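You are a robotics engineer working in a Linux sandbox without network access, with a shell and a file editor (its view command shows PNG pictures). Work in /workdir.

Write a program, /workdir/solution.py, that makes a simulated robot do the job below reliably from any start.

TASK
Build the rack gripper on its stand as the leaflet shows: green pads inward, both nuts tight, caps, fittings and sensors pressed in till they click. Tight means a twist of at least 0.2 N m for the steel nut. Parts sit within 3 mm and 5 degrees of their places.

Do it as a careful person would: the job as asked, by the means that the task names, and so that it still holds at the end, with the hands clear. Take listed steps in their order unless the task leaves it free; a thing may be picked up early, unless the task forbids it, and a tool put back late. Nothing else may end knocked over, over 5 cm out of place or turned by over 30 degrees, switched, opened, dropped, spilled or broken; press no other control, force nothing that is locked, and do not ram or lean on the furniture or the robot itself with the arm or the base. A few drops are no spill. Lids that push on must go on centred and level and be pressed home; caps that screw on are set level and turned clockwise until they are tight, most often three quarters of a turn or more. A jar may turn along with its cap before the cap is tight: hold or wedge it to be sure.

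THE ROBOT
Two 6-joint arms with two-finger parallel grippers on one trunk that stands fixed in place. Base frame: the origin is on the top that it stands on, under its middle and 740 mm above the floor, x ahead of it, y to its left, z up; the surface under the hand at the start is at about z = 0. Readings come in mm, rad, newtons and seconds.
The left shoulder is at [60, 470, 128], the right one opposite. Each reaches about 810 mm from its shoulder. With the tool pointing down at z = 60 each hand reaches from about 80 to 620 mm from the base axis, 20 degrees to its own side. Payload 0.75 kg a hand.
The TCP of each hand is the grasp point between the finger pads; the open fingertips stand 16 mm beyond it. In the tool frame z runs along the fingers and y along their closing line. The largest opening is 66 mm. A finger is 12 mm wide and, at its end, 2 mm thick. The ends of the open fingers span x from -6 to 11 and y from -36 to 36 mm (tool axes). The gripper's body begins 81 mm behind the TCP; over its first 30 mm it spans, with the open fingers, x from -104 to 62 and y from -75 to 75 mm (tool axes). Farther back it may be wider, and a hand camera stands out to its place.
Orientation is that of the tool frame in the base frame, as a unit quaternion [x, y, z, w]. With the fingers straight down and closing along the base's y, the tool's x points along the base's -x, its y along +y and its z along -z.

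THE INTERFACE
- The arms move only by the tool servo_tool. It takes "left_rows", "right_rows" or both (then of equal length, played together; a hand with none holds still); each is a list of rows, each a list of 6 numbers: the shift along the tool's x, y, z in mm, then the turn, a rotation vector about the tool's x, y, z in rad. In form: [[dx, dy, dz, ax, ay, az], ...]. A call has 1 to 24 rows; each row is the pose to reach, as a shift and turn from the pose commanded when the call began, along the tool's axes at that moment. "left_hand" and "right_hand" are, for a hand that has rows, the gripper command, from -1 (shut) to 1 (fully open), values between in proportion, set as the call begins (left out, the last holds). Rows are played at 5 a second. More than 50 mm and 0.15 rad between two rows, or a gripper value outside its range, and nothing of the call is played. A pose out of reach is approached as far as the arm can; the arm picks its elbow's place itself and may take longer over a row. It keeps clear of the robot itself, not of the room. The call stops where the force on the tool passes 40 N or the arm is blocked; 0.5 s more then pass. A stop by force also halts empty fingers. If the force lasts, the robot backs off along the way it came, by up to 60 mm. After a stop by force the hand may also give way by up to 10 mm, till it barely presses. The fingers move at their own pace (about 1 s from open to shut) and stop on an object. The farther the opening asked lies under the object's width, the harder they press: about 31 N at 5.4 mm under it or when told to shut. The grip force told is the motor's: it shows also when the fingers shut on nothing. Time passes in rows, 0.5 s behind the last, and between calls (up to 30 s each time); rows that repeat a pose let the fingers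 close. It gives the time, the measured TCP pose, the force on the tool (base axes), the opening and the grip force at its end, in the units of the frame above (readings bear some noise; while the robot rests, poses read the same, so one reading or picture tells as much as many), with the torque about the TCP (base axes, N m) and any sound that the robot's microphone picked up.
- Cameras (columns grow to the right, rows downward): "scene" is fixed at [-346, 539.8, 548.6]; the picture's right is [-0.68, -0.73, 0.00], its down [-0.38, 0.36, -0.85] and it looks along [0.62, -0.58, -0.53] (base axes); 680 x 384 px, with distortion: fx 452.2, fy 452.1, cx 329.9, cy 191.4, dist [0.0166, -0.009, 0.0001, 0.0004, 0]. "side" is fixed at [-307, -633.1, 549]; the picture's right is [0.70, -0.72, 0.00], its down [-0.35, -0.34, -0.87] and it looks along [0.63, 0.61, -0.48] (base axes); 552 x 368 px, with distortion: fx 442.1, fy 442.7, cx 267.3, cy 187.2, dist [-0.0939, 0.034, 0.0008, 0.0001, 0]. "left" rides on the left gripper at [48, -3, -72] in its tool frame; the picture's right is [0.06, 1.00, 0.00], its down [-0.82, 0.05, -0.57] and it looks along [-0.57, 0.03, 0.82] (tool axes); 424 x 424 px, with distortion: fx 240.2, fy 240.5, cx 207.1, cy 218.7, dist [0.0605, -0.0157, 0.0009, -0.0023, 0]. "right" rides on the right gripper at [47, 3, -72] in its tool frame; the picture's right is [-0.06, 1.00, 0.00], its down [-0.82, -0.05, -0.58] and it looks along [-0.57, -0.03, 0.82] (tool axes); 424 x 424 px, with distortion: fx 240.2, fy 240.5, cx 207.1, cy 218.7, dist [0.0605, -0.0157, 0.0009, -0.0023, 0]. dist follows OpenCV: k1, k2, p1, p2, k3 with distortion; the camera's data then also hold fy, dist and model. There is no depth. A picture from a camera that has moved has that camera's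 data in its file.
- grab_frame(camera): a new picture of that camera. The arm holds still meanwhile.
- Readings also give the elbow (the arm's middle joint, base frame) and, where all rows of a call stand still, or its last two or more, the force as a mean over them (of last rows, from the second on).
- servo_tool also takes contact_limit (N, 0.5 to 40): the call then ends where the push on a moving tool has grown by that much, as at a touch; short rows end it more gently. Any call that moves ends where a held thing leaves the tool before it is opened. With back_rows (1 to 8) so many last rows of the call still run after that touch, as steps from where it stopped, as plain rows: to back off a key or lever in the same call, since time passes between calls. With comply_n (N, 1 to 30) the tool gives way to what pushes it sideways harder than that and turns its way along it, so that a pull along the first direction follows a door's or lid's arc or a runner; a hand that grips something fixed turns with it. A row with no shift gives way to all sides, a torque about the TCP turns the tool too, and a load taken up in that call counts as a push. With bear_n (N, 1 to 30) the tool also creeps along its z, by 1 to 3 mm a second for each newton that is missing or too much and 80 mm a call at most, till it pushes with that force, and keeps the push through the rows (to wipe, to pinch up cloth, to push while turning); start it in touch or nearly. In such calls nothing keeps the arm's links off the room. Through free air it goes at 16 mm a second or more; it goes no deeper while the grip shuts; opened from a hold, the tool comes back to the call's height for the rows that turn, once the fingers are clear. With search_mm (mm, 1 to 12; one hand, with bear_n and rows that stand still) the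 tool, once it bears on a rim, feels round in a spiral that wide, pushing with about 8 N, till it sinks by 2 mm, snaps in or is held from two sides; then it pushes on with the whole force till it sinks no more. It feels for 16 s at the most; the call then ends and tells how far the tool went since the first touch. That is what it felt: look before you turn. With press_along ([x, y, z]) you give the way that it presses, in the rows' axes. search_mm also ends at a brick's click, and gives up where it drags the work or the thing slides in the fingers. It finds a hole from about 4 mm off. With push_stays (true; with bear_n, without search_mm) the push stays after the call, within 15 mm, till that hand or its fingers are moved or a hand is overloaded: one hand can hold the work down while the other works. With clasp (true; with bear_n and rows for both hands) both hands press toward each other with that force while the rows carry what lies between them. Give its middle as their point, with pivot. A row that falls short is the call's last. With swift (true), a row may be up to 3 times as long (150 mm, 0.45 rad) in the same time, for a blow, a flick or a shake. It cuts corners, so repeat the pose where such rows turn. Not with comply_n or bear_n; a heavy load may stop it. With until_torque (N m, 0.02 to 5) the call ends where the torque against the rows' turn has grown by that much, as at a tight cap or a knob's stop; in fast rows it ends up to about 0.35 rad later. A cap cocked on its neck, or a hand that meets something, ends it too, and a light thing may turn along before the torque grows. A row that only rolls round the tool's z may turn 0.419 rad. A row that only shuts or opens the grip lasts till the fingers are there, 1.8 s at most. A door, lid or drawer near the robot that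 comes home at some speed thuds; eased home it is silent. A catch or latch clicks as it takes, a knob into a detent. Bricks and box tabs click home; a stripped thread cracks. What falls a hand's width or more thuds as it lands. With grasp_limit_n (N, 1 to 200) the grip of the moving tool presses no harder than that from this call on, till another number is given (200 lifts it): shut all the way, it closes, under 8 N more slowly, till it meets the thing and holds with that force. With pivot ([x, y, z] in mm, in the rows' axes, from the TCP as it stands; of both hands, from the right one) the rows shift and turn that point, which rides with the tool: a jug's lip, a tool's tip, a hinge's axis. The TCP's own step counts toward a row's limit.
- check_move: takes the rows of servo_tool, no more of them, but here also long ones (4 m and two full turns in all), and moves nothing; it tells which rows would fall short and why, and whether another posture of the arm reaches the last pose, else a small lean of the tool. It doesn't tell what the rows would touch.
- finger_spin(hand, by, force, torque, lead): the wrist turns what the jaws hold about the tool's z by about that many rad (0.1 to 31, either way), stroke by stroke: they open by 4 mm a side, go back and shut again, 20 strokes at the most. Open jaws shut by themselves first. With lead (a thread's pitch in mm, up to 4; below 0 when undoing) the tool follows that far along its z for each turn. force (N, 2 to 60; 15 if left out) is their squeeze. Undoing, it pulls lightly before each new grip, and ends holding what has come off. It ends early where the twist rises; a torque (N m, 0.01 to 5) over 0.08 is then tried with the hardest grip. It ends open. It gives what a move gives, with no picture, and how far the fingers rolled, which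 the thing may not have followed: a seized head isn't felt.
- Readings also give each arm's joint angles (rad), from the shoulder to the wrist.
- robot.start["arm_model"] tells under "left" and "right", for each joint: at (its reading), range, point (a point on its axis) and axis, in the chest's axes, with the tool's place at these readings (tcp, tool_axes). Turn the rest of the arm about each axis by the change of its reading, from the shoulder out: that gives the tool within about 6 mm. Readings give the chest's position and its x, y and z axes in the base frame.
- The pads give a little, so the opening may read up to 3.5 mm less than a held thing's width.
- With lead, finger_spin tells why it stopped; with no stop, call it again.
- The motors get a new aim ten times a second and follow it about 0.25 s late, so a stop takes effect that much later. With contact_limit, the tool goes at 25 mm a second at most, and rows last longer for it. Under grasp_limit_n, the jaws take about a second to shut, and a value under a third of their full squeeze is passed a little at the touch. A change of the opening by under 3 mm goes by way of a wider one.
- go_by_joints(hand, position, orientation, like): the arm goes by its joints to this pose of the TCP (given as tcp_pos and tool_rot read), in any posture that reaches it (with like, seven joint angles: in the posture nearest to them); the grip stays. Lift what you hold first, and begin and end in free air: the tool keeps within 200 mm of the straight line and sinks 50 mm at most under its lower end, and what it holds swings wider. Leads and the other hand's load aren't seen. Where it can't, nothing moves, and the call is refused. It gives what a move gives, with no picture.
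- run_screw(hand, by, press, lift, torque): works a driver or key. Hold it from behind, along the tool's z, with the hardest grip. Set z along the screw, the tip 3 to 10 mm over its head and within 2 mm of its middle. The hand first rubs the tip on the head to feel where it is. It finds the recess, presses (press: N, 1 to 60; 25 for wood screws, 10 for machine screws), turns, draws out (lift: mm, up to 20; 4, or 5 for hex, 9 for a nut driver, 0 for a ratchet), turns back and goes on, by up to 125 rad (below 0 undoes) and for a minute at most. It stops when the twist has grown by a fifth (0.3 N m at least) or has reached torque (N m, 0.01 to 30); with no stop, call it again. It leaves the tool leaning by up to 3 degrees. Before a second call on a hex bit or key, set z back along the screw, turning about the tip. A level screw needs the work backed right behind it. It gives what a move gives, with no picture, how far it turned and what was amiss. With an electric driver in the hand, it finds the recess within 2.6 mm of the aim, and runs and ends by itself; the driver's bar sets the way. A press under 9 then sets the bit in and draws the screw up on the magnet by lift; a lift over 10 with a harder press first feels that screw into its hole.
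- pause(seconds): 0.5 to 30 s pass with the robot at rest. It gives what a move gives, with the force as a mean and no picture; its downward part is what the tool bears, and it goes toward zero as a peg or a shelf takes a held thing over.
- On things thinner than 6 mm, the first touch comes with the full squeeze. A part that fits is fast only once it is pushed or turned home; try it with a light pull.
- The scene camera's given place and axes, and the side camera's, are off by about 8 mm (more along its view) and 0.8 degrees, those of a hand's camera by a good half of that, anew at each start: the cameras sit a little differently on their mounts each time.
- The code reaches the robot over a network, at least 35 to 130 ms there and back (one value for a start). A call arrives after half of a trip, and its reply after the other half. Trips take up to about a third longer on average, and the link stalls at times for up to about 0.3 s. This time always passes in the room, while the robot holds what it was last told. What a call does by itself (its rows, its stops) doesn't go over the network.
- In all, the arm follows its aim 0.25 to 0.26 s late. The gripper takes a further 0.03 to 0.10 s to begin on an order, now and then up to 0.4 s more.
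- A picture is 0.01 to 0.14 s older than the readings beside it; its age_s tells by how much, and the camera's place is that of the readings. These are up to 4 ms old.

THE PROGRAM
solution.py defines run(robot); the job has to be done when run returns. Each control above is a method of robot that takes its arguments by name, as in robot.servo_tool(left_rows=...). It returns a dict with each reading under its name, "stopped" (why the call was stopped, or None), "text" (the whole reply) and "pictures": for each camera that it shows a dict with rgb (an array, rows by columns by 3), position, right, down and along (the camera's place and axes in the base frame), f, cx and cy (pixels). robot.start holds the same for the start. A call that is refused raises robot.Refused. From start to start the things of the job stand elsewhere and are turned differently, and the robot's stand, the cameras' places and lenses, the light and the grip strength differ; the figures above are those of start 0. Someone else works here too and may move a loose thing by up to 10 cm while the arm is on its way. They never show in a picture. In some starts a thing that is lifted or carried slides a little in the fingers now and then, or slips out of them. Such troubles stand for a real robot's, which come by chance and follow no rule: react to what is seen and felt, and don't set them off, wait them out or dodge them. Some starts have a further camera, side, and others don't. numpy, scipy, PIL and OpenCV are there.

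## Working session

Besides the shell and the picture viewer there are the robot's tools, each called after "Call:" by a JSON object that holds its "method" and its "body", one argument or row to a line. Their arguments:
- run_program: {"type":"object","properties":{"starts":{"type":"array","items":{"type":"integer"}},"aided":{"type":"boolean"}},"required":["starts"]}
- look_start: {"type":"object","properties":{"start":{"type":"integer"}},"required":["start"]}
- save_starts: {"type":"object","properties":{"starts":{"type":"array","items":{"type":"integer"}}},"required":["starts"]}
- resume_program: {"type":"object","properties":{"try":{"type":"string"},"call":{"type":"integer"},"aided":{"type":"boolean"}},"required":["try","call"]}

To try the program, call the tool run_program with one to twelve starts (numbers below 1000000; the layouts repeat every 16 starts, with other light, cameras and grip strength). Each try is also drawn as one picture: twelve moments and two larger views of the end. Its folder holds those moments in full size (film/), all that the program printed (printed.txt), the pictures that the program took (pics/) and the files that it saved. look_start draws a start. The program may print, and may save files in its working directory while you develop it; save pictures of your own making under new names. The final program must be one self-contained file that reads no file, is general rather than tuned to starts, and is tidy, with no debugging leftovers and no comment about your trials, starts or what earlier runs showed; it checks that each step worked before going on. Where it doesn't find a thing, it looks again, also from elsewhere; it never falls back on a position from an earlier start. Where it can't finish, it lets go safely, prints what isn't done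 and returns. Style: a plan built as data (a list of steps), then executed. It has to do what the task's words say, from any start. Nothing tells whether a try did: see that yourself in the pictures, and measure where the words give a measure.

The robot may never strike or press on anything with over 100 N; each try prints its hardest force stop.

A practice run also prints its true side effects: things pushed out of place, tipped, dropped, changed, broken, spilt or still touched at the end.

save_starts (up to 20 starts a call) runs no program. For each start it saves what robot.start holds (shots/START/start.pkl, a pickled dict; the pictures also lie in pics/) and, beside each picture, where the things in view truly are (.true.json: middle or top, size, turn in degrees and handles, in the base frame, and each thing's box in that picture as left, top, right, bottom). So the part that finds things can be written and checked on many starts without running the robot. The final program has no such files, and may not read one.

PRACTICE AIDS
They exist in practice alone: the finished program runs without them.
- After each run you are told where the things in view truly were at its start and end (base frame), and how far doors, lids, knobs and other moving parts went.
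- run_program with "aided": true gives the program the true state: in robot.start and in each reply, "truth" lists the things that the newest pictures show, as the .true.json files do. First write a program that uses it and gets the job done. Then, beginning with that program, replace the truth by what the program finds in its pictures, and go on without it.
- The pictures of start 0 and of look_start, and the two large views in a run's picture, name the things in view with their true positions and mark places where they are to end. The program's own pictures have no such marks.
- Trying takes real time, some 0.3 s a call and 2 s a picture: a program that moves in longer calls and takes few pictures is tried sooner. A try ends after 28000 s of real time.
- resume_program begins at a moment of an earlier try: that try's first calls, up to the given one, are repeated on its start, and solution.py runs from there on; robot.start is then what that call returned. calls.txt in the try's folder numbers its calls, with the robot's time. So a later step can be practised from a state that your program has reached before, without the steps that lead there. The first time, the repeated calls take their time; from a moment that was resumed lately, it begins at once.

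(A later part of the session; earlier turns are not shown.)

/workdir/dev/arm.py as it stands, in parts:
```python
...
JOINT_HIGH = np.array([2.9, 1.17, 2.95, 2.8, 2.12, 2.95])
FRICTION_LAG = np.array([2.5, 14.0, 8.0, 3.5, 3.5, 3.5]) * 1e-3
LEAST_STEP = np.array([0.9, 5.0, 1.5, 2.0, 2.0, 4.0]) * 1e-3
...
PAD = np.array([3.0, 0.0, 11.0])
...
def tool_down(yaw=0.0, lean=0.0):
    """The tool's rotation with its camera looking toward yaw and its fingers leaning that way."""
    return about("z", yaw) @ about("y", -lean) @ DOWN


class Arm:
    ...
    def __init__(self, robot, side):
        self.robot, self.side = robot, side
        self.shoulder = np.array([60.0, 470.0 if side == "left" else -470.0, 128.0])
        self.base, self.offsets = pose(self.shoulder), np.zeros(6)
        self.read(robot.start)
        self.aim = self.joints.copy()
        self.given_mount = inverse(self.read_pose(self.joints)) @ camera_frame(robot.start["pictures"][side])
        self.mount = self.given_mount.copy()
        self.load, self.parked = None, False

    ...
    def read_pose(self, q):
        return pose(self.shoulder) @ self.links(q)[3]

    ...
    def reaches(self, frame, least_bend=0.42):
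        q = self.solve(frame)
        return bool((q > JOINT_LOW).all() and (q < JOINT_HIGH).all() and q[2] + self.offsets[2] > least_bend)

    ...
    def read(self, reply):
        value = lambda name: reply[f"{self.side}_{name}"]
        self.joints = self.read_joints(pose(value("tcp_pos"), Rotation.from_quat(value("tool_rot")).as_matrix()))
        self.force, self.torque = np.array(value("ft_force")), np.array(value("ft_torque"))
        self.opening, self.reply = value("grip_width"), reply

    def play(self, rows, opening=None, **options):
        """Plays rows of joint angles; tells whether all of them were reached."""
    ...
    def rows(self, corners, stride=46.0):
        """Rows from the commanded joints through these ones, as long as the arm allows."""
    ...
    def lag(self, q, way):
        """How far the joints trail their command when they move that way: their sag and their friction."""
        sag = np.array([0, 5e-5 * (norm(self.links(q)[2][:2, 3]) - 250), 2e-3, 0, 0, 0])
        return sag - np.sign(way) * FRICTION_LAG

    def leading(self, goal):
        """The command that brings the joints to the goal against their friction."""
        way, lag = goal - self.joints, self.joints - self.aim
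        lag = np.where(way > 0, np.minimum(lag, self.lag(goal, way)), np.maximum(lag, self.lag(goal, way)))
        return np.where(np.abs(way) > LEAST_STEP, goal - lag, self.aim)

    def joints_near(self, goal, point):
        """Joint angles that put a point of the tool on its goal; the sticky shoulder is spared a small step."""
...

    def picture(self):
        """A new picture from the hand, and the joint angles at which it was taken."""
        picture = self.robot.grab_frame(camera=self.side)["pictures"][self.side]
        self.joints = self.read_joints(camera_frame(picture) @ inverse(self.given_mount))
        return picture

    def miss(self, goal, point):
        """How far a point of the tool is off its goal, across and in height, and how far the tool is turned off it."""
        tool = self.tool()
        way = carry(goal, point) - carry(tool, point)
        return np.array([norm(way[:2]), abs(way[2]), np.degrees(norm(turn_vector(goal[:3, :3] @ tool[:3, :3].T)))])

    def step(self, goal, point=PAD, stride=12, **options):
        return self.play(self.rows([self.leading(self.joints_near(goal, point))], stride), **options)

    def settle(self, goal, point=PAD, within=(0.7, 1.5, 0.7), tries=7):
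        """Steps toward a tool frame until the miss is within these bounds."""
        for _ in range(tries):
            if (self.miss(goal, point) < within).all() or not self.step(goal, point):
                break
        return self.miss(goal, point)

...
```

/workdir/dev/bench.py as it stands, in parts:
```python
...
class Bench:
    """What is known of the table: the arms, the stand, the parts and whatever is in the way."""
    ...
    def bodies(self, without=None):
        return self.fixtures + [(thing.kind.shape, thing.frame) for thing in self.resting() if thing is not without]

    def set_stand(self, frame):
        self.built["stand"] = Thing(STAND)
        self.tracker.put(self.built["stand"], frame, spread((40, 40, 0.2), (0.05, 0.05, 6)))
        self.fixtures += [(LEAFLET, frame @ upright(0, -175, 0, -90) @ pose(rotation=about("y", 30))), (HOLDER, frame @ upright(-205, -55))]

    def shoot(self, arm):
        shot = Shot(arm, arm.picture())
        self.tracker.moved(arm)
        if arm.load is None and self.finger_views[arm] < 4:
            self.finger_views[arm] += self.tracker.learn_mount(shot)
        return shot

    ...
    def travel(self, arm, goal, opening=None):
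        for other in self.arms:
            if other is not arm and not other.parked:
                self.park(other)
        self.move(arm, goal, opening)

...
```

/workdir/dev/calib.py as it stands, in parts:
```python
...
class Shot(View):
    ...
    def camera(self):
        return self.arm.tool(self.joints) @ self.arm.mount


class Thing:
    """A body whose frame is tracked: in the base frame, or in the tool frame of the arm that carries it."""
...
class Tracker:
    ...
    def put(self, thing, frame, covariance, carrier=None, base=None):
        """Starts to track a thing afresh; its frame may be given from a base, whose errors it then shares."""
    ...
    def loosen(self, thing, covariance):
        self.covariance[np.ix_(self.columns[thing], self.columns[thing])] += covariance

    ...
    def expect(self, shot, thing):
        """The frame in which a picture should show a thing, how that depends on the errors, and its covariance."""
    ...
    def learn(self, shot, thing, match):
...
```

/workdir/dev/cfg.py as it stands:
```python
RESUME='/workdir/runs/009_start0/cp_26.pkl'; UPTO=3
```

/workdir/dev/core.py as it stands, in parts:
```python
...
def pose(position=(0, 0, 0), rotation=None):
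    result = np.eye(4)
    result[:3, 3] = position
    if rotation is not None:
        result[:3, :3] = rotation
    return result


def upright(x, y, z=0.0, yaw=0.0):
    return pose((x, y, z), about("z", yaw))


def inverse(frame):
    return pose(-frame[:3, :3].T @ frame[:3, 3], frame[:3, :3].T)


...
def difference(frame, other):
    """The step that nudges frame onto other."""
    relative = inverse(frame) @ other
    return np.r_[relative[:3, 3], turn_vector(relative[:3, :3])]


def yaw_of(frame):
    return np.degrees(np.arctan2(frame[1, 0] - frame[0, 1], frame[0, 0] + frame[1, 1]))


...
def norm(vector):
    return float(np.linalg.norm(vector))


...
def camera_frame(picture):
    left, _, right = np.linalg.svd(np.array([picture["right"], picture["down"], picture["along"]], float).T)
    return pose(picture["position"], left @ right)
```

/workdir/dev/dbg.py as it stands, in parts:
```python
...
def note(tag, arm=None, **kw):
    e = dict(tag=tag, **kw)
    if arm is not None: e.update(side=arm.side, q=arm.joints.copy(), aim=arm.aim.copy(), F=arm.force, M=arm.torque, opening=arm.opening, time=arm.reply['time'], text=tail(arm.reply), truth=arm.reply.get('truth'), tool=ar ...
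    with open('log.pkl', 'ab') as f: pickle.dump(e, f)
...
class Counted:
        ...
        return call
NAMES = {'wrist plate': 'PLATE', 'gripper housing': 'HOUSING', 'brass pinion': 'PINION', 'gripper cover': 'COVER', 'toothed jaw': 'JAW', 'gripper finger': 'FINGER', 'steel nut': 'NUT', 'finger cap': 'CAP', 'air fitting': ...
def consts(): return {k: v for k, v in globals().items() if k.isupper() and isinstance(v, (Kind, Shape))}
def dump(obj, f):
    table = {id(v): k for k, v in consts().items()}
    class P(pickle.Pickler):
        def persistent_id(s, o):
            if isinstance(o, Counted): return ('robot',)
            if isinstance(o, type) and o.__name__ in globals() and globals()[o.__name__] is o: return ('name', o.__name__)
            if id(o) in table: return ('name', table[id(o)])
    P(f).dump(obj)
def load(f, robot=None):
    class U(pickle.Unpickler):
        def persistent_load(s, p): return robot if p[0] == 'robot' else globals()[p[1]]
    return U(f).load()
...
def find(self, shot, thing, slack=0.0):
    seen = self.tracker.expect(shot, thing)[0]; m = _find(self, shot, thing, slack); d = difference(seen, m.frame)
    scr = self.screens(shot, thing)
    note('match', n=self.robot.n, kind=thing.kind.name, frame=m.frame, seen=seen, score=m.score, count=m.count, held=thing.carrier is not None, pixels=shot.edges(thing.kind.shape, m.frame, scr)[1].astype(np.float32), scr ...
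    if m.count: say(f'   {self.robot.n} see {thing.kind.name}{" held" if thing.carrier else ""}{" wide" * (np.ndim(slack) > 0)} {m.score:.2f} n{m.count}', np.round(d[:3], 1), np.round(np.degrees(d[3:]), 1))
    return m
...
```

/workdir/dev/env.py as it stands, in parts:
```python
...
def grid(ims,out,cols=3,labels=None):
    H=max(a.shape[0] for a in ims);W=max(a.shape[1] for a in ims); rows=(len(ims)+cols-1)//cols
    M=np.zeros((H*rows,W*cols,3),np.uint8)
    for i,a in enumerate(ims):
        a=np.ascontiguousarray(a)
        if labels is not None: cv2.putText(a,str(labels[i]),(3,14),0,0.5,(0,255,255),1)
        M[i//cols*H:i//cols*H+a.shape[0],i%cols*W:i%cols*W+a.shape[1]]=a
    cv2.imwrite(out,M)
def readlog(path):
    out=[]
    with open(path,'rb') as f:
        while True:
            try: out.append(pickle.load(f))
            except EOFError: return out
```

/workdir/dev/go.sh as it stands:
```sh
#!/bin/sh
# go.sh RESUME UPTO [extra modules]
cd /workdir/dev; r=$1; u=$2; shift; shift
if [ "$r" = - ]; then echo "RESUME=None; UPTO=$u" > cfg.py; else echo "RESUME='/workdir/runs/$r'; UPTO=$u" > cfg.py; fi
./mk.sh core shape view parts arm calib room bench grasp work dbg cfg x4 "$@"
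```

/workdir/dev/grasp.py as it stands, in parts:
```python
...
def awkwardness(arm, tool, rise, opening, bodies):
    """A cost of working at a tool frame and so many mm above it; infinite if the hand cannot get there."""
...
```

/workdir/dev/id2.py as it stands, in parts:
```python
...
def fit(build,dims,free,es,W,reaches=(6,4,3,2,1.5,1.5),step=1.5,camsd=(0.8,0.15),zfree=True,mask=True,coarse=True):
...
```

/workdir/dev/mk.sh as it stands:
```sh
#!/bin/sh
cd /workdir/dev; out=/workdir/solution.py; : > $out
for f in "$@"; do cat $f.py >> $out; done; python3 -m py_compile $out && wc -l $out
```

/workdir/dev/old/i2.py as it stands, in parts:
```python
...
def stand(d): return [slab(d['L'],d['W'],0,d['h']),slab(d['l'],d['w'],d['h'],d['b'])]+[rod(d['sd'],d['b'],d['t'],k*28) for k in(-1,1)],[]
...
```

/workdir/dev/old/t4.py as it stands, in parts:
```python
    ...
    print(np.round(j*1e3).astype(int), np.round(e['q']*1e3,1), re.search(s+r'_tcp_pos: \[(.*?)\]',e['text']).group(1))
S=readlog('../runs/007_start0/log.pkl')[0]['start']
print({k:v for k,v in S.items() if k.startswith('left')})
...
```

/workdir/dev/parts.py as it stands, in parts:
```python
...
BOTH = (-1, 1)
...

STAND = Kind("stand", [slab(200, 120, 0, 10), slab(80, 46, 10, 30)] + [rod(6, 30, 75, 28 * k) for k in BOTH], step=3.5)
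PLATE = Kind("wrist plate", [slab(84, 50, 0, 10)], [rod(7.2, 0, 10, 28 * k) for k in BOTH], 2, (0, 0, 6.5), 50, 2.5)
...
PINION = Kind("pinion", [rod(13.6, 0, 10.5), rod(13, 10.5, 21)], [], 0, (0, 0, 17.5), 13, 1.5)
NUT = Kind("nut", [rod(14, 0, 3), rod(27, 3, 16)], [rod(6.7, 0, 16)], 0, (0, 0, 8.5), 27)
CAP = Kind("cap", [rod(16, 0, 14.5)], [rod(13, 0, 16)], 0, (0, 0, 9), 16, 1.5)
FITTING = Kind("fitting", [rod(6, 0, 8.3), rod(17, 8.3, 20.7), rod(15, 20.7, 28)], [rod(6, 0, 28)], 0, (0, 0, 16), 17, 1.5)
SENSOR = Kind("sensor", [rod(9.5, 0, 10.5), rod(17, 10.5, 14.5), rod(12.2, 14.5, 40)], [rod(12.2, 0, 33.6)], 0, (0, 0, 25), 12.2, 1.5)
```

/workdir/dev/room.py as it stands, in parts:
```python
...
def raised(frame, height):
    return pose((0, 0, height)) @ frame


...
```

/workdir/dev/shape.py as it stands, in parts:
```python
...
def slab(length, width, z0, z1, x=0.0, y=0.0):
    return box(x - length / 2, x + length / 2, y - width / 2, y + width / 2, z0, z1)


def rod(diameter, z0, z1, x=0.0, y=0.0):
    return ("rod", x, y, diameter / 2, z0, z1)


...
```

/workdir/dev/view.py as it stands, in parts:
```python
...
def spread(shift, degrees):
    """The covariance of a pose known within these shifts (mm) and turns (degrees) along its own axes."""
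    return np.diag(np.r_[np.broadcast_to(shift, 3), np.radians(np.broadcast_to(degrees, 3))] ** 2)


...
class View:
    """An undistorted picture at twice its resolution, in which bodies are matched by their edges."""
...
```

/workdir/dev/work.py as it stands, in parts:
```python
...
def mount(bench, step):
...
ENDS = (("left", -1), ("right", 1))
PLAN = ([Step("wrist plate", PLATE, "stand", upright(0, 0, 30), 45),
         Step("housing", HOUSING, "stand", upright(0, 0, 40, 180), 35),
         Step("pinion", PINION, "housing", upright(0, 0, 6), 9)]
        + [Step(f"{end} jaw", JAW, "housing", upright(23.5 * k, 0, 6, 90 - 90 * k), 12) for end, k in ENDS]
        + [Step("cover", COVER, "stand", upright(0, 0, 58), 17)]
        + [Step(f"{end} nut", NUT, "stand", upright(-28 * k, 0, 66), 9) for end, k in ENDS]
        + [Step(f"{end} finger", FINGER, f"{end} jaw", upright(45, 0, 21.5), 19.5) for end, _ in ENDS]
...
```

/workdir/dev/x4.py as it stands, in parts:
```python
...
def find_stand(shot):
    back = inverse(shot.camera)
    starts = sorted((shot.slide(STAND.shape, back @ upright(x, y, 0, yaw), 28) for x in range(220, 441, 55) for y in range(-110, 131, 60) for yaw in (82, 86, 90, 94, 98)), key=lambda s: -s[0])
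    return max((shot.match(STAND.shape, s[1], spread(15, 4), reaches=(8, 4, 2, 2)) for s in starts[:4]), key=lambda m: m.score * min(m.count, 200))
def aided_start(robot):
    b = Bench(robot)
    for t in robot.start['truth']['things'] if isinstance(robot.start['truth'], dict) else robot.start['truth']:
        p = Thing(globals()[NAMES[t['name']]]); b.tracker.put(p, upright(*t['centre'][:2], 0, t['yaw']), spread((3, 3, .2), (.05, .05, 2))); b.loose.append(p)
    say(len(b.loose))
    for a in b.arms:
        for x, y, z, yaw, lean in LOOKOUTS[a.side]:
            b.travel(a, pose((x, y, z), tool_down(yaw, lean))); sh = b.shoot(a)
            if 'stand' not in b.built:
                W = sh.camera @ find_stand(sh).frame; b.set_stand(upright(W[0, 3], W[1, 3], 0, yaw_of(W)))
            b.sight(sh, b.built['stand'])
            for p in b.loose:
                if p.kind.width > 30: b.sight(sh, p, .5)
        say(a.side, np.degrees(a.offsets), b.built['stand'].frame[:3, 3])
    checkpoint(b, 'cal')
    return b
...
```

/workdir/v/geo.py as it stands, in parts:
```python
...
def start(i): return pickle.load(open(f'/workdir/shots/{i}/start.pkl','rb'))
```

View /workdir/v/o.png

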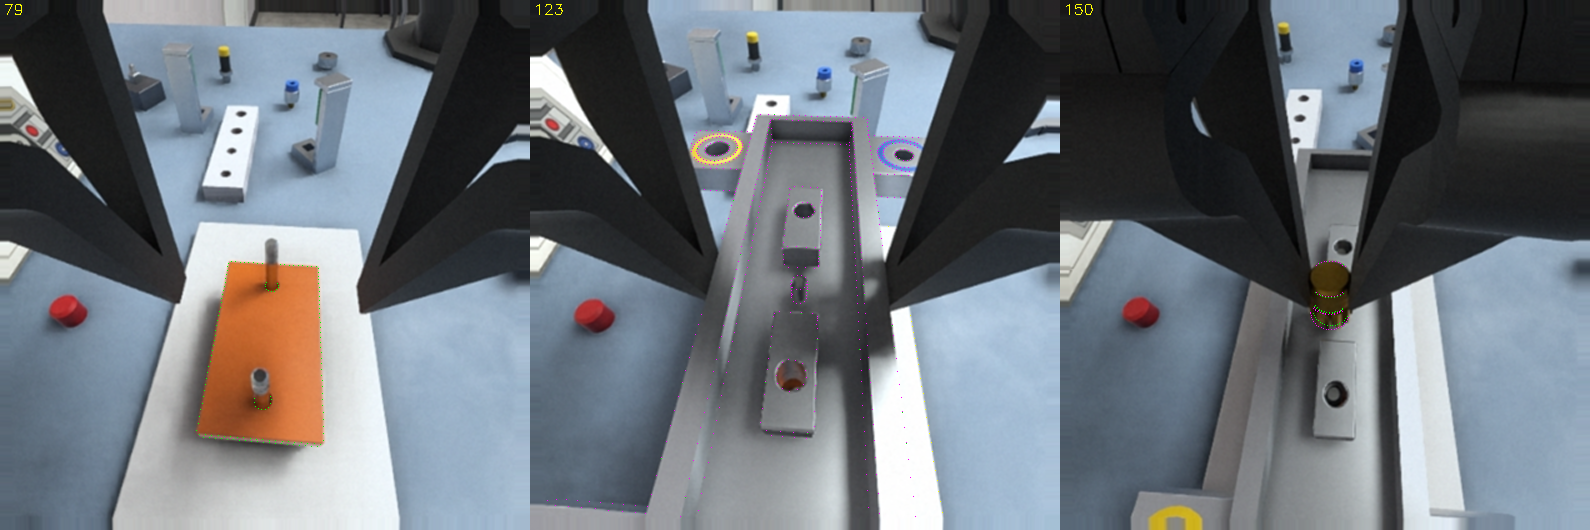

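```bash
cd /workdir/dev; sed -n '/checkpoint aligned housing/,$p' ../runs/010_start0/say.txt | cut -c1-330 | head -16; grep "pinion" ../runs/010_start0/say.txt | cut -c1-100; cat id2.py; python3 sv.py 010 79 131 -r -g
```

```text
== checkpoint aligned housing call 123 time 153.5
 124 l rows 2   pad [315.   38.3  89.8] lag [  5  14 -11   5  12   5] F [  8.6 -11.7  12.1] w 51.8 
lower 30 at 37.9 [0.14 7.88 0.51]
 125 l rows 4   pad [315.1  38.   89.7] lag [  5 -18  -9   5  12   4] F [-2.7  6.5 16.4] w 51.8 
lower 30 at 37.7 [0.46 7.74 0.88]
 126 l rows 5  {'bear_n': 6, 'search_mm': 4} pad [312.5  40.5  76.9] lag [0 0 0 0 0 0] F [ 5.2 -8.7  5.6] w 51.8 the left tool went since the first touch: [-2.5, 2.3, -13.2] | stopped in row 5 (left hand): it sank and bears again, or is held from two sides; the commanded pose is now the measured one
push at 24.9 [ 3.41 24.95  0.16]
 127 l rows 5  {'bear_n': 6} pad [312.5  40.5  76.9] lag [ 0 -1  2  1 -3 -2] F [ 4.4 -8.4  8.8] w 51.8 
push at 24.9 [ 3.37 24.94  0.13]
 128 l rows 3 open 60  pad [312.9  40.   75.7] lag [ 1  0  4 -1 -8  1] F [ 4.6 -8.   2.6] w 59.8 
 129 l rows 5   pad [311.8  41.5 106.9] lag [ -1  28  16   0 -11   1] F [-1.3  2.1 -7.5] w 59.8 
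   131 see housing 0.20 n865 [ 0.5  2.7 -0.7] [ 0.2 -0.1 -0.1]
== checkpoint housing call 131 time 168.4
##### pinion
way left 2.066516083272206 lean 0.0 yaw -89.96468583117752
 132 l rows 14 open 29  pad [411.1 122.2  71.7] lag [-4  3  1  2  4 -4] F [ 1.8 -3.6  5.1] w 28.8 
##### pinion
   133 see pinion 0.47 n169 [-4.9  1.9 -4.8] [ 0.7  0.1 -0.1]
   137 see pinion 0.44 n169 [ 4.9 -3.3  3.7] [-0.3 -0.2  0.1]
   148 see pinion held 0.43 n64 [ 1.2 -0.3  1.2] [-0.2 -2.   0. ]
   148 see pinion held wide 0.47 n68 [ 0.7 -0.1 -0.7] [0.3 4.9 0. ]
   150 see pinion held 0.32 n65 [-0.2 -0.1 -0.1] [-0.1  1.2  0. ]
   150 see pinion held wide 0.41 n69 [-2.5  0.1  1.4] [0.5 6.1 0. ]
exec(open('/workdir/dev/env.py').read())
from scipy.optimize import least_squares
def fit(build,dims,free,es,W,reaches=(6,4,3,2,1.5,1.5),step=1.5,camsd=(0.8,0.15),zfree=True,mask=True,coarse=True):
    vs=[]
    for e in es:
        v=View(e['pic']); 
        if mask: roughmask(v,e['side'],2)
        vs.append(v)
    dims=dict(dims); d0=dict(dims); Cs=[e['C'].copy() for e in es]; C0=[c.copy() for c in Cs]
    if coarse:
        sh=Shape(*build(dims),step=step); best=None
        for y in (-3,0,3):
            r=[v.slide(sh,inverse(C)@W@upright(0,0,0,y),25) for v,C in zip(vs,Cs)]
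            if best is None or sum(a[0] for a in r)>best[0]: best=(sum(a[0] for a in r),y,r)
        P=[]
        for (s,f),C in zip(best[2],Cs):
            mid=np.array([0,0,sh.high[2]*.7]); d=carry(C@f,mid)-C[:3,3]; P.append(C[:3,3]+d*(mid[2]-C[2,3])/d[2])
        p=np.median(P,axis=0); W=upright(p[0],p[1],0,yaw_of(W)+best[1])
    for r in reaches:
        base=Shape(*build(dims),step=step); obs=[]
        for v,C in zip(vs,Cs):
            T=inverse(C)@W; allp,_=base.outline(inverse(T)[:3,3]); p,uv,n=v.edges(base,T)
            idx=[np.argmin(np.abs(allp-q).sum(1)) for q in p]
            o,s=v.candidates(uv,n,r,3); k=np.argmax(s*np.exp(-.5*(o/(.6*r))**2),1); i=np.arange(len(k))
            obs.append((idx,uv+o[i,k][:,None]*n,n,s[i,k]))
        nf=len(free)
        def res(x):
            d=dict(dims); d.update({k:dims[k]+x[j] for j,k in enumerate(free)}); sh=Shape(*build(d),step=step,like=base); out=[]
            W1=W@upright(*x[nf:nf+4])
            for j,(v,C,(i,q,n,w)) in enumerate(zip(vs,Cs,obs)):
                C1=nudge(C,x[nf+4+6*j:][:6]); T=inverse(C1)@W1; P,_=sh.outline(inverse(T)[:3,3]); out.append(((v.pixels(carry(T,P[i]))-q)*n).sum(1)*w)
                out.append(difference(C0[j],C1)/np.r_[[camsd[0]]*3,[np.radians(camsd[1])]*3]*.5)
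            out.append([0.1*(d[k]-d0[k]) for k in free]); out.append([W1[2,3]*(.3 if zfree else 30),x[nf+3]*.01])
            return np.concatenate(out)
        sol=least_squares(res,np.zeros(nf+4+6*len(Cs)),loss='cauchy',f_scale=0.15*r+0.1,max_nfev=6,x_scale='jac')
        for j,k in enumerate(free): dims[k]+=sol.x[j]
        W=W@upright(*sol.x[nf:nf+4]); Cs=[nudge(C,sol.x[nf+4+6*j:][:6]) for j,C in enumerate(Cs)]
    print('res',np.median(np.abs(sol.fun[sol.fun!=0])).round(3),W[:3,3],yaw_of(W).round(1),{k:round(float(dims[k]),2) for k in free})
    sh=Shape(*build(dims),step=step*1.5); ims=[]
    for v,C in zip(vs,Cs):
        T=inverse(C)@W; _,uv,_=v.edges(sh,T); ext=(uv.max(0)-uv.min(0)).max()+24; sc=int(np.clip(600//ext,2,6))
        a=draw(v,[(sh,T)],sc,False); lo=np.maximum(uv.min(0)-12,0).astype(int)*sc; hi=(uv.max(0)+12).astype(int)*sc
        ims.append(np.ascontiguousarray(a[lo[1]:hi[1],lo[0]:hi[0]][::-1,::-1]))
    return dims,W,ims
LOGC=pickle.load(open('/workdir/v/close0.pkl','rb'))
```

View /workdir/v/o.png

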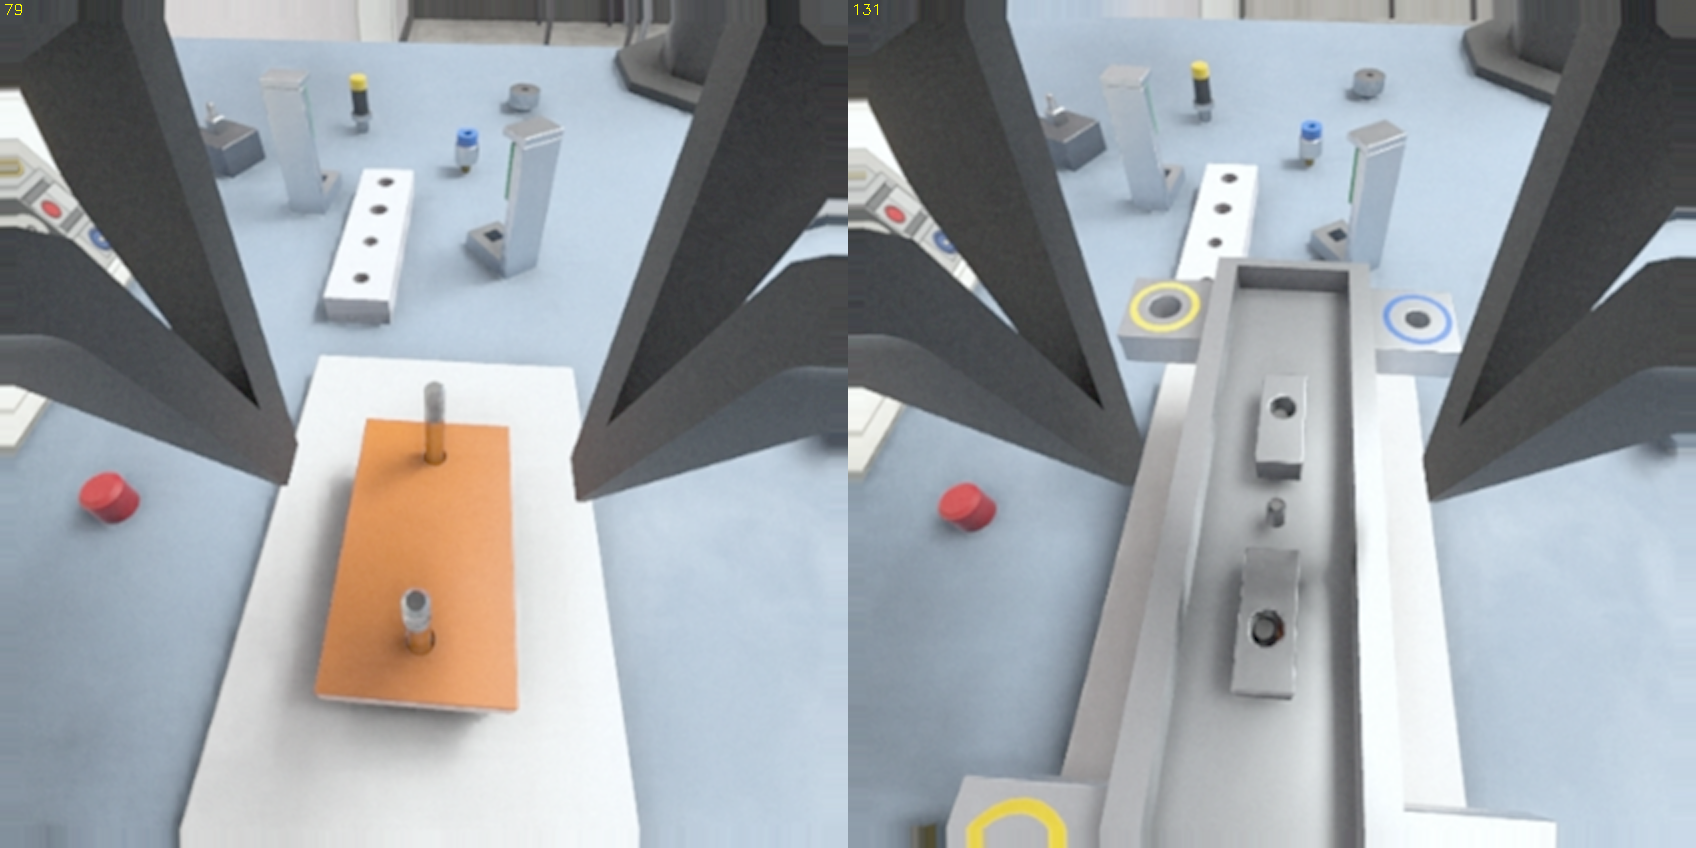

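```bash
cd /workdir/dev; python3 - <<'E'
s=open('arm.py').read()
a=s.index("    def picture(self)"); b=s.index("    def miss(")
s=s[:a]+'''    def picture(self):
        reply = self.robot.grab_frame(camera=self.side)
        self.read(reply)
        return reply["pictures"][self.side]

'''+s[b:]
s=s.replace('''        self.given_mount = inverse(self.read_pose(self.joints)) @ camera_frame(robot.start["pictures"][side])
        self.mount = self.given_mount.copy()
''','''        self.mount = inverse(self.read_pose(self.joints)) @ camera_frame(robot.start["pictures"][side])
''')
open('arm.py','w').write(s)
E
cat > t5.py <<'E'
exec(open('env.py').read()); exec(open('x4.py').read().split('def aided_start')[0])
NAMES = {'wrist plate': 'PLATE', 'gripper housing': 'HOUSING', 'gripper cover': 'COVER'}
class R: start=readlog('../runs/007_start0/log.pkl')[0]['start']
L=readlog('../runs/009_start0/log.pkl'); b=Bench(R); last={}
for t in json.load(open('../shots/0/pics/000_scene.true.json'))['things']:
    if t['name'] in NAMES: p=Thing(globals()[NAMES[t['name']]]); b.tracker.put(p,upright(*t['centre'][:2],0,t['yaw']),spread((.4,.4,.1),(.05,.05,.4))); b.loose.append(p)
out=[]
for e in L:
    if e['tag']=='play': last[e['side']]=e
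    if e['tag']=='pic' and e['n']<=31:
        a=b.arms[e['side']=='right']; a.joints=last[e['side']]['q']; a.picture=lambda: e['pic']; sh=b.shoot(a)
        if 'stand' not in b.built:
            W=sh.camera@find_stand(sh).frame; b.set_stand(upright(W[0,3],W[1,3],0,yaw_of(W))); b.tracker.loosen(b.built['stand'],spread((0,0,5),0))
        for p in [b.built['stand']]+b.loose:
            seen=b.tracker.expect(sh,p)[0]; m=b.find(sh,p)
            if m.count>25 and m.score>.5: b.tracker.learn(sh,p,m); print(e['n'],p.kind.name,round(m.score,2),difference(seen,m.frame)[:3],end=' | ')
        print(b.built['stand'].frame[:3,3]); out.append(dict(pic=e['pic'],side=e['side'],C=sh.camera,n=e['n']))
for a in b.arms: print(np.degrees(a.offsets),a.base[:3,3],a.mount[:3,3])
pickle.dump((out,b.built['stand'].frame),open('../v/stand.pkl','wb'))
E
python3 t5.py
```

```text
3 stand 0.79 [-0.   -0.01  1.61] | 3 wrist plate 0.74 [-3.87 -7.7  -3.74] | 3 housing 0.69 [-0.61 -1.12  1.9 ] | [316.73  39.92   2.94]
5 stand 0.7 [-1.48  0.24 -0.36] | 5 wrist plate 0.67 [ 1.96 -0.91 -0.52] | 5 housing 0.65 [-0.11 -0.96  0.93] | [315.84  38.9    4.42]
7 stand 0.7 [ 0.37 -1.6   1.79] | 7 wrist plate 0.84 [-1.   -0.38 -0.74] | 7 housing 0.79 [-0.4  -0.28  1.26] | 7 cover 0.81 [-0.32  1.55  0.86] | [314.91  38.8    3.76]
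9 stand 0.76 [0.98 0.71 0.64] | 9 wrist plate 0.78 [ 0.04 -0.18  0.15] | 9 housing 0.73 [-0.19 -0.07  0.28] | [314.92  38.79   3.54]
11 stand 0.71 [0.   0.12 0.57] | 11 housing 0.83 [-0.26 -0.63 -0.66] | [314.94  38.84   3.53]
13 stand 0.72 [-0.07  0.42  0.14] | 13 wrist plate 0.76 [-0.3   0.52 -1.08] | [315.    38.91   3.55]
16 stand 0.74 [ -3.86 -18.47  -4.72] | [315.    38.92   3.56]
18 stand 0.66 [-0.06  0.59 -1.54] | 18 wrist plate 0.73 [ 0.04 -0.21 -0.69] | 18 cover 0.7 [0.19 0.06 0.29] | [314.98  38.9    3.66]
20 stand 0.68 [ 0.93 -0.91  0.9 ] | 20 wrist plate 0.7 [ 0.02 -0.15 -0.26] | 20 cover 0.67 [-0.3   0.17  0.08] | [314.95  38.89   3.64]
22 stand 0.71 [ 0.75 -0.48  1.58] | 22 cover 0.71 [-0.2   0.1  -0.19] | [314.91  38.86   3.63]
24 stand 0.69 [ 0.09 -0.35  0.25] | 24 wrist plate 0.78 [-0.01 -0.09 -0.12] | 24 cover 0.75 [0.03 0.04 0.14] | [314.9   38.85   3.61]
26 stand 0.61 [0.72 0.19 0.17] | [314.9   38.85   3.59]
29 wrist plate 0.87 [-1.39 -0.3  -0.11] | 29 housing 0.75 [-0.21  0.15  1.06] | 29 cover 0.55 [-0.04  0.39 -0.19] | [314.82  38.85   3.63]
31 wrist plate 0.79 [-0.42  0.27  0.55] | 31 housing 0.78 [-0.07 -0.16  0.43] | [314.81  38.85   3.65]
[ 0.16 -0.13  0.82  0.14 -0.23 -2.46] [ 62.55 468.73 128.12] [ 49.97  -4.01 -73.15]
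[-1.41 -0.43  0.4   3.85  0.2  -0.3 ] [  58.92 -473.45  127.98] [ 42.8    4.51 -69.73]
```

```bash
cd /workdir/dev; sed -i '/^LOGC/d' id2.py; cat > t6.py <<'E'
exec(open('id2.py').read())
es,W=pickle.load(open('../v/stand.pkl','rb')); es=[e for e in es if e['n'] in (9,11,13,22,24,26)]
def build(d): return ([slab(d['L'],d['W'],d['z0'],14),slab(d['l'],d['w'],14,d['z2'])]+[rod(d['d'],d['z2'],d['z3'],d['s']*k) for k in BOTH]+[rod(d['d2'],d['z3'],d['z4'],d['s']*k) for k in BOTH],[])
W[2,3]=0
d,W,ims=fit(build,dict(L=200,W=120,z0=3,l=80,w=46,z2=34,d=6,z3=77.5,s=28,d2=4,z4=79),['L','W','z0','l','w','z2','d','z3','s','z4'],es,W,reaches=(4,3,2,1.5,1.5),step=2.5,coarse=False)
grid([ims[0],ims[1],ims[4]],'../v/o.png',3)
E
python3 t6.py
```

```text
res 0.114 [314.79  39.05  -0.03] 90.0 {'L': 200.09, 'W': 119.76, 'z0': 2.62, 'l': 78.99, 'w': 44.69, 'z2': 34.46, 'd': 5.65, 'z3': 80.04, 's': 28.12, 'z4': 80.27}
```

View /workdir/v/o.png

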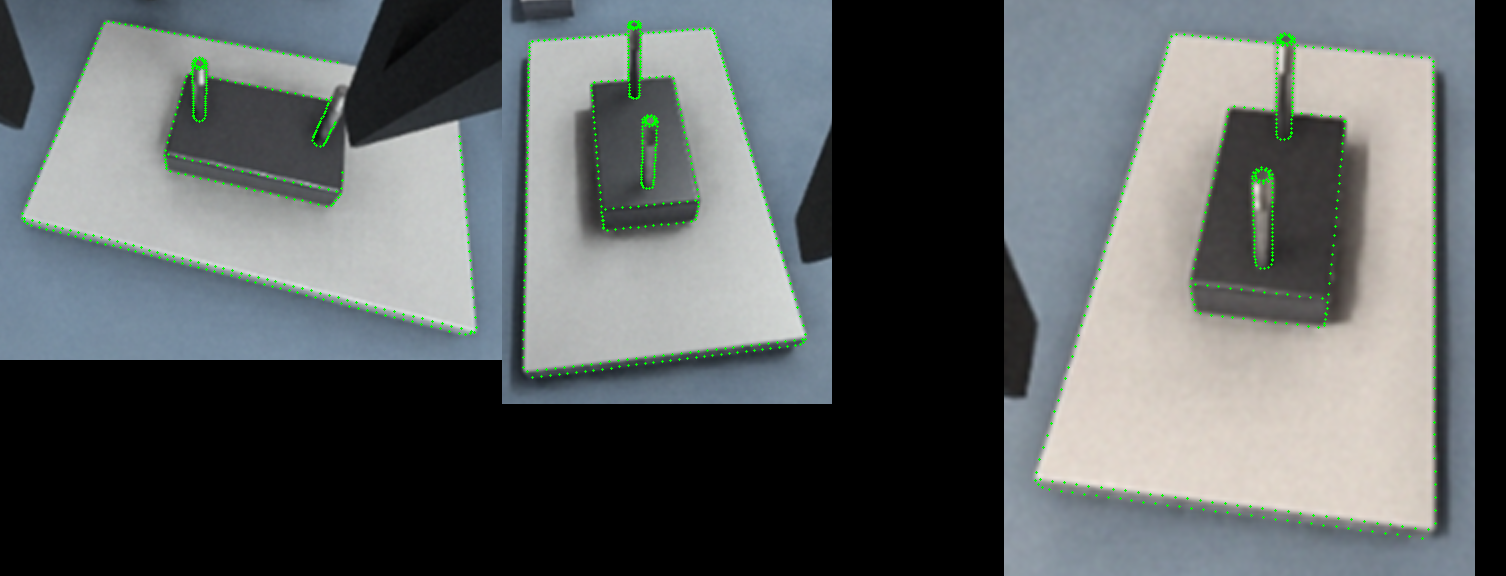

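```bash
cd /workdir/dev; cat > crop.py <<'E'
# crop.py run n1 n2 ... : zoom on the last match of each picture, raw and overlaid
exec(open('/workdir/dev/env.py').read())
ims=[];labs=[]
for spec in sys.argv[1:]:
    r,n,*k=spec.split(':'); n=int(n); L=readlog(glob.glob('/workdir/runs/'+r+'*')[0]+'/log.pkl')
    p=[e for e in L if e['tag']=='pic' and e['n']==n][0]; v=View(p['pic']); m=[e for e in L if e['tag']=='match' and e['n']==n and e['count'] and (not k or e['kind'].startswith(k[0]))][-1 if k else 0]
    uv=m['pixels']; c=(uv.max(0)+uv.min(0))/2; h=(uv.max(0)-uv.min(0)).max()/2+16; sc=360/(2*h)
    M=np.array([[-sc,0,180+sc*c[0]],[0,-sc,180+sc*c[1]]]); a=cv2.warpAffine((255*(np.clip(v.rgb,0,255)/255)**.7).astype(np.uint8)[:,:,::-1],M,(360,360),flags=cv2.INTER_CUBIC); b=a.copy()
    for u in uv: cv2.circle(b,tuple(np.round(M@np.r_[u,1]).astype(int)),1,(0,255,0),-1)
    ims.append(np.vstack([a,b])); labs.append(f"{spec} {m['score']:.2f}")
grid(ims,'/workdir/v/o.png',min(len(ims),5),labs)
E
python3 crop.py 010:133 010:137 010:148 010:150
```

```text
(no output)
```

View /workdir/v/o.png

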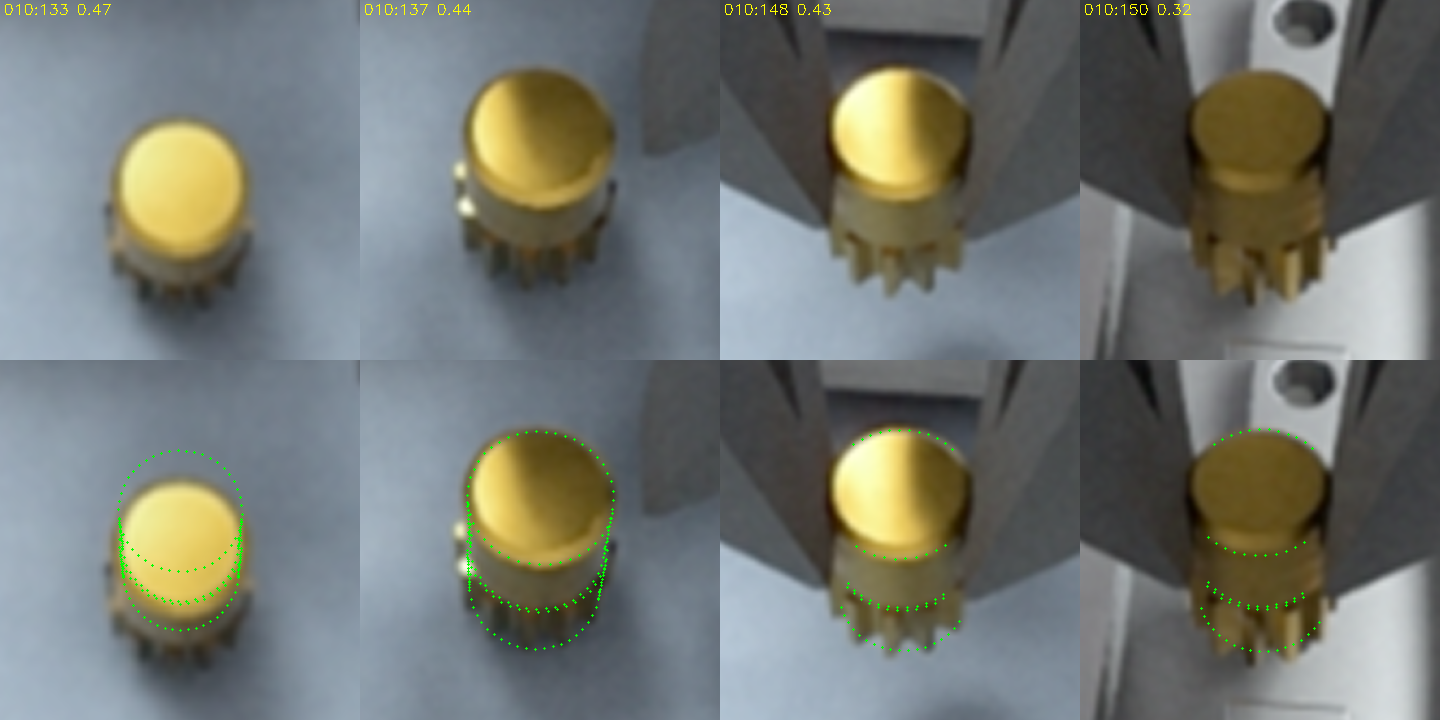

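```bash
cd /workdir/dev; python3 - <<'E'
s=open('parts.py').read()
s=s.replace("[slab(200, 120, 0, 10), slab(80, 46, 10, 30)] + [rod(6, 30, 75, 28 * k) for k in BOTH]","[slab(200, 120, 4, 14), slab(79.5, 45.4, 14, 34)] + [rod(5.8, 34, 80, 28 * k) for k in BOTH]")
open('parts.py','w').write(s)
s=open('work.py').read()
s=s.replace("upright(0, 0, 30), 45","upright(0, 0, 34), 46").replace("upright(0, 0, 40, 180), 35","upright(0, 0, 44, 180), 36").replace("upright(0, 0, 58), 17","upright(0, 0, 62), 18").replace("0, 66), 9","0, 70), 10")
open('work.py','w').write(s)
s=open('arm.py').read()
s=s.replace("[2.5, 14.0, 8.0, 3.5, 3.5, 3.5]","[3.0, 16.0, 10.0, 4.0, 5.0, 4.0]").replace("- 250), 2e-3, 0, 0, 0])","- 250), 1.5e-3, 0, 2.5e-3, 0])")
s=s.replace('''        return self.play(self.rows([self.leading(self.joints_near(goal, point))], stride), **options)''','''        rows = self.rows([self.leading(self.joints_near(goal, point))], stride)
        return self.play(rows + rows[-1:], **options)''')
open('arm.py','w').write(s)
E
cat > x5.py <<'E'
def run(robot):
    robot = Counted(robot); b = aided_start(robot); L, R = b.arms
    rng = np.random.default_rng(0)
    for k in range(12):
        T = b.built['stand'].frame @ pose((rng.uniform(-40, 70), rng.uniform(-40, 40), 110), tool_down(rng.choice([180, -90, -120]), rng.choice([0, 15])))
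        if not L.reaches(raised(T, 25)): continue
        b.travel(L, raised(T, 25)); out = []; L.step(raised(T, 4))
        for i in range(6):
            L.step(T, stride=(12, 2)[k % 2]); out.append(L.miss(T, PAD))
        print(k, ' | '.join('%.1f %.1f %.1f' % tuple(o) for o in out))
    for kind, near in ((PINION, (415, 123)), (CAP, (443, 17)), (FITTING, (118, 107)), (SENSOR, (136, -38)), (NUT, (263, -384)), (FITTING, (310, -267)), (SENSOR, (398, -329)), (NUT, (182, -135))):
        p = min((p for p in b.loose if p.kind is kind), key=lambda p: norm(p.frame[:2, 3] - near))
        a = L if near[1] > 0 else R; got = 0
        for lean, h in ((0, 50), (0, kind.height - 2), (45, kind.height / 2 + 8)):
            ways = []
            for yaw in range(0, 360, 15):
                T = pose(p.frame[:3, 3] + (0, 0, h + 8), tool_down(yaw, lean)) @ pose(-PAD - (0, 0, 8))
                ways.append((awkwardness(a, T, 30, 66, b.bodies(p)), yaw, T))
            c, yaw, T = min(ways, key=lambda w: w[0])
            if c == np.inf: print('none', kind.name, lean); continue
            b.travel(a, raised(T, 30), 66); a.settle(T, within=(2, 2, 2), tries=3); sh = b.shoot(a)
            note('photo', a, kind=kind.name, near=near, pic=robot.pic, C=sh.camera, W=p.frame, lean=lean)
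            a.step(raised(T, 40))
E
./go.sh - 3 x5
```

```text
1183 /workdir/solution.py
```

Call:
{"method": "run_program", "body": {
  "starts": [0],
  "aided": true
}}

```text
start 0: the program crashed; ended at 4 s after 3 calls; force stops 0; side effects: none; picture: runs/011_start0/film.png
truly, at the start (base frame, mm): wrist plate middle [326.0, 291.0, 5.0], turned 90.0 degrees; gripper housing middle [148.0, 258.0, 9.0], turned -8.0 degrees; brass pinion middle [415.0, 123.0, 11.0], turned 45.0 degrees; gripper cover middle [449.0, 315.0, 4.0], turned -9.0 degrees; toothed jaw middle [52.0, -212.0, 21.0], turned -155.0 degrees; gripper finger middle [413.0, -223.0, 40.0], turned 84.0 degrees; toothed jaw middle [527.0, -286.0, 21.0], turned 154.0 degrees; gripper finger middle [286.0, -163.0, 40.0], turned 125.0 degrees; steel nut middle [263.0, -384.0, 8.0], turned -147.0 degrees; finger cap middle [443.0, 17.0, 8.0], turned -137.0 degrees; air fitting middle [118.0, 107.0, 14.0], turned 63.0 degrees; jaw sensor middle [136.0, -38.0, 20.0], turned 119.0 degrees; steel nut middle [182.0, -135.0, 8.0], turned -54.0 degrees; finger cap middle [127.0, -114.0, 8.0], turned -100.0 degrees; air fitting middle [310.0, -267.0, 14.0], turned -112.0 degrees; jaw sensor middle [398.0, -329.0, 20.0], turned -81.0 degrees
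truly, at the end (base frame, mm): wrist plate middle [326.0, 291.0, 5.0], turned 90.0 degrees; gripper housing middle [148.0, 258.0, 9.0], turned -8.0 degrees; brass pinion middle [415.0, 123.0, 11.0], turned 45.0 degrees; gripper cover middle [449.0, 315.0, 4.0], turned -9.0 degrees; toothed jaw middle [52.0, -212.0, 21.0], turned -155.0 degrees; gripper finger middle [413.0, -223.0, 40.0], turned 84.0 degrees; toothed jaw middle [527.0, -286.0, 21.0], turned 154.0 degrees; gripper finger middle [286.0, -163.0, 40.0], turned 125.0 degrees; steel nut middle [263.0, -384.0, 8.0], turned -147.0 degrees; finger cap middle [443.0, 17.0, 8.0], turned -137.0 degrees; air fitting middle [118.0, 107.0, 14.0], turned 63.0 degrees; jaw sensor middle [136.0, -38.0, 20.0], turned 119.0 degrees; steel nut middle [182.0, -135.0, 8.0], turned -54.0 degrees; finger cap middle [127.0, -114.0, 8.0], turned -100.0 degrees; air fitting middle [310.0, -267.0, 14.0], turned -112.0 degrees; jaw sensor middle [398.0, -329.0, 20.0], turned -81.0 degrees
Traceback (most recent call last):
  File "solution.py", line 1162, in run
    robot = Counted(robot); b = aided_start(robot); L, R = b.arms
                                ~~~~~~~~~~~^^^^^^^
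  File "solution.py", line 1146, in aided_start
    b.travel(a, pose((x, y, z), tool_down(yaw, lean))); sh = b.shoot(a)
                                                             ~~~~~~~^^^
  File "solution.py", line 781, in shoot
    shot = Shot(arm, arm.picture())
                     ~~~~~~~~~~~^^
  File "solution.py", line 1122, in picture
    pic = _picture(self); self.robot.pic = pic; note('pic', self, pic=pic, mount=self.mount, truth2=getattr(self.robot, 'truth', None)); return pic
  File "solution.py", line 521, in picture
    self.read(reply)
    ~~~~~~~~~^^^^^^^
  File "solution.py", line 460, in read
    self.joints = self.read_joints(pose(value("tcp_pos"), Rotation.from_quat(value("tool_rot")).as_matrix()))
                                        ~~~~~^^^^^^^^^^^
  File "solution.py", line 459, in <lambda>
    value = lambda name: reply[f"{self.side}_{name}"]
                         ~~~~~^^^^^^^^^^^^^^^^^^^^^^^
KeyError: 'left_tcp_pos'
```

```bash
cd /workdir/dev; python3 - <<'E'
s=open('arm.py').read()
a=s.index("    def picture(self)"); b=s.index("    def miss(")
s=s[:a]+'''    def rest(self):
        self.read(self.robot.pause(seconds=0.5))

    def picture(self):
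        self.rest()
        return self.robot.grab_frame(camera=self.side)["pictures"][self.side]

'''+s[b:]
open('arm.py','w').write(s)
E
./go.sh - 3 x5
```

```text
1185 /workdir/solution.py
```

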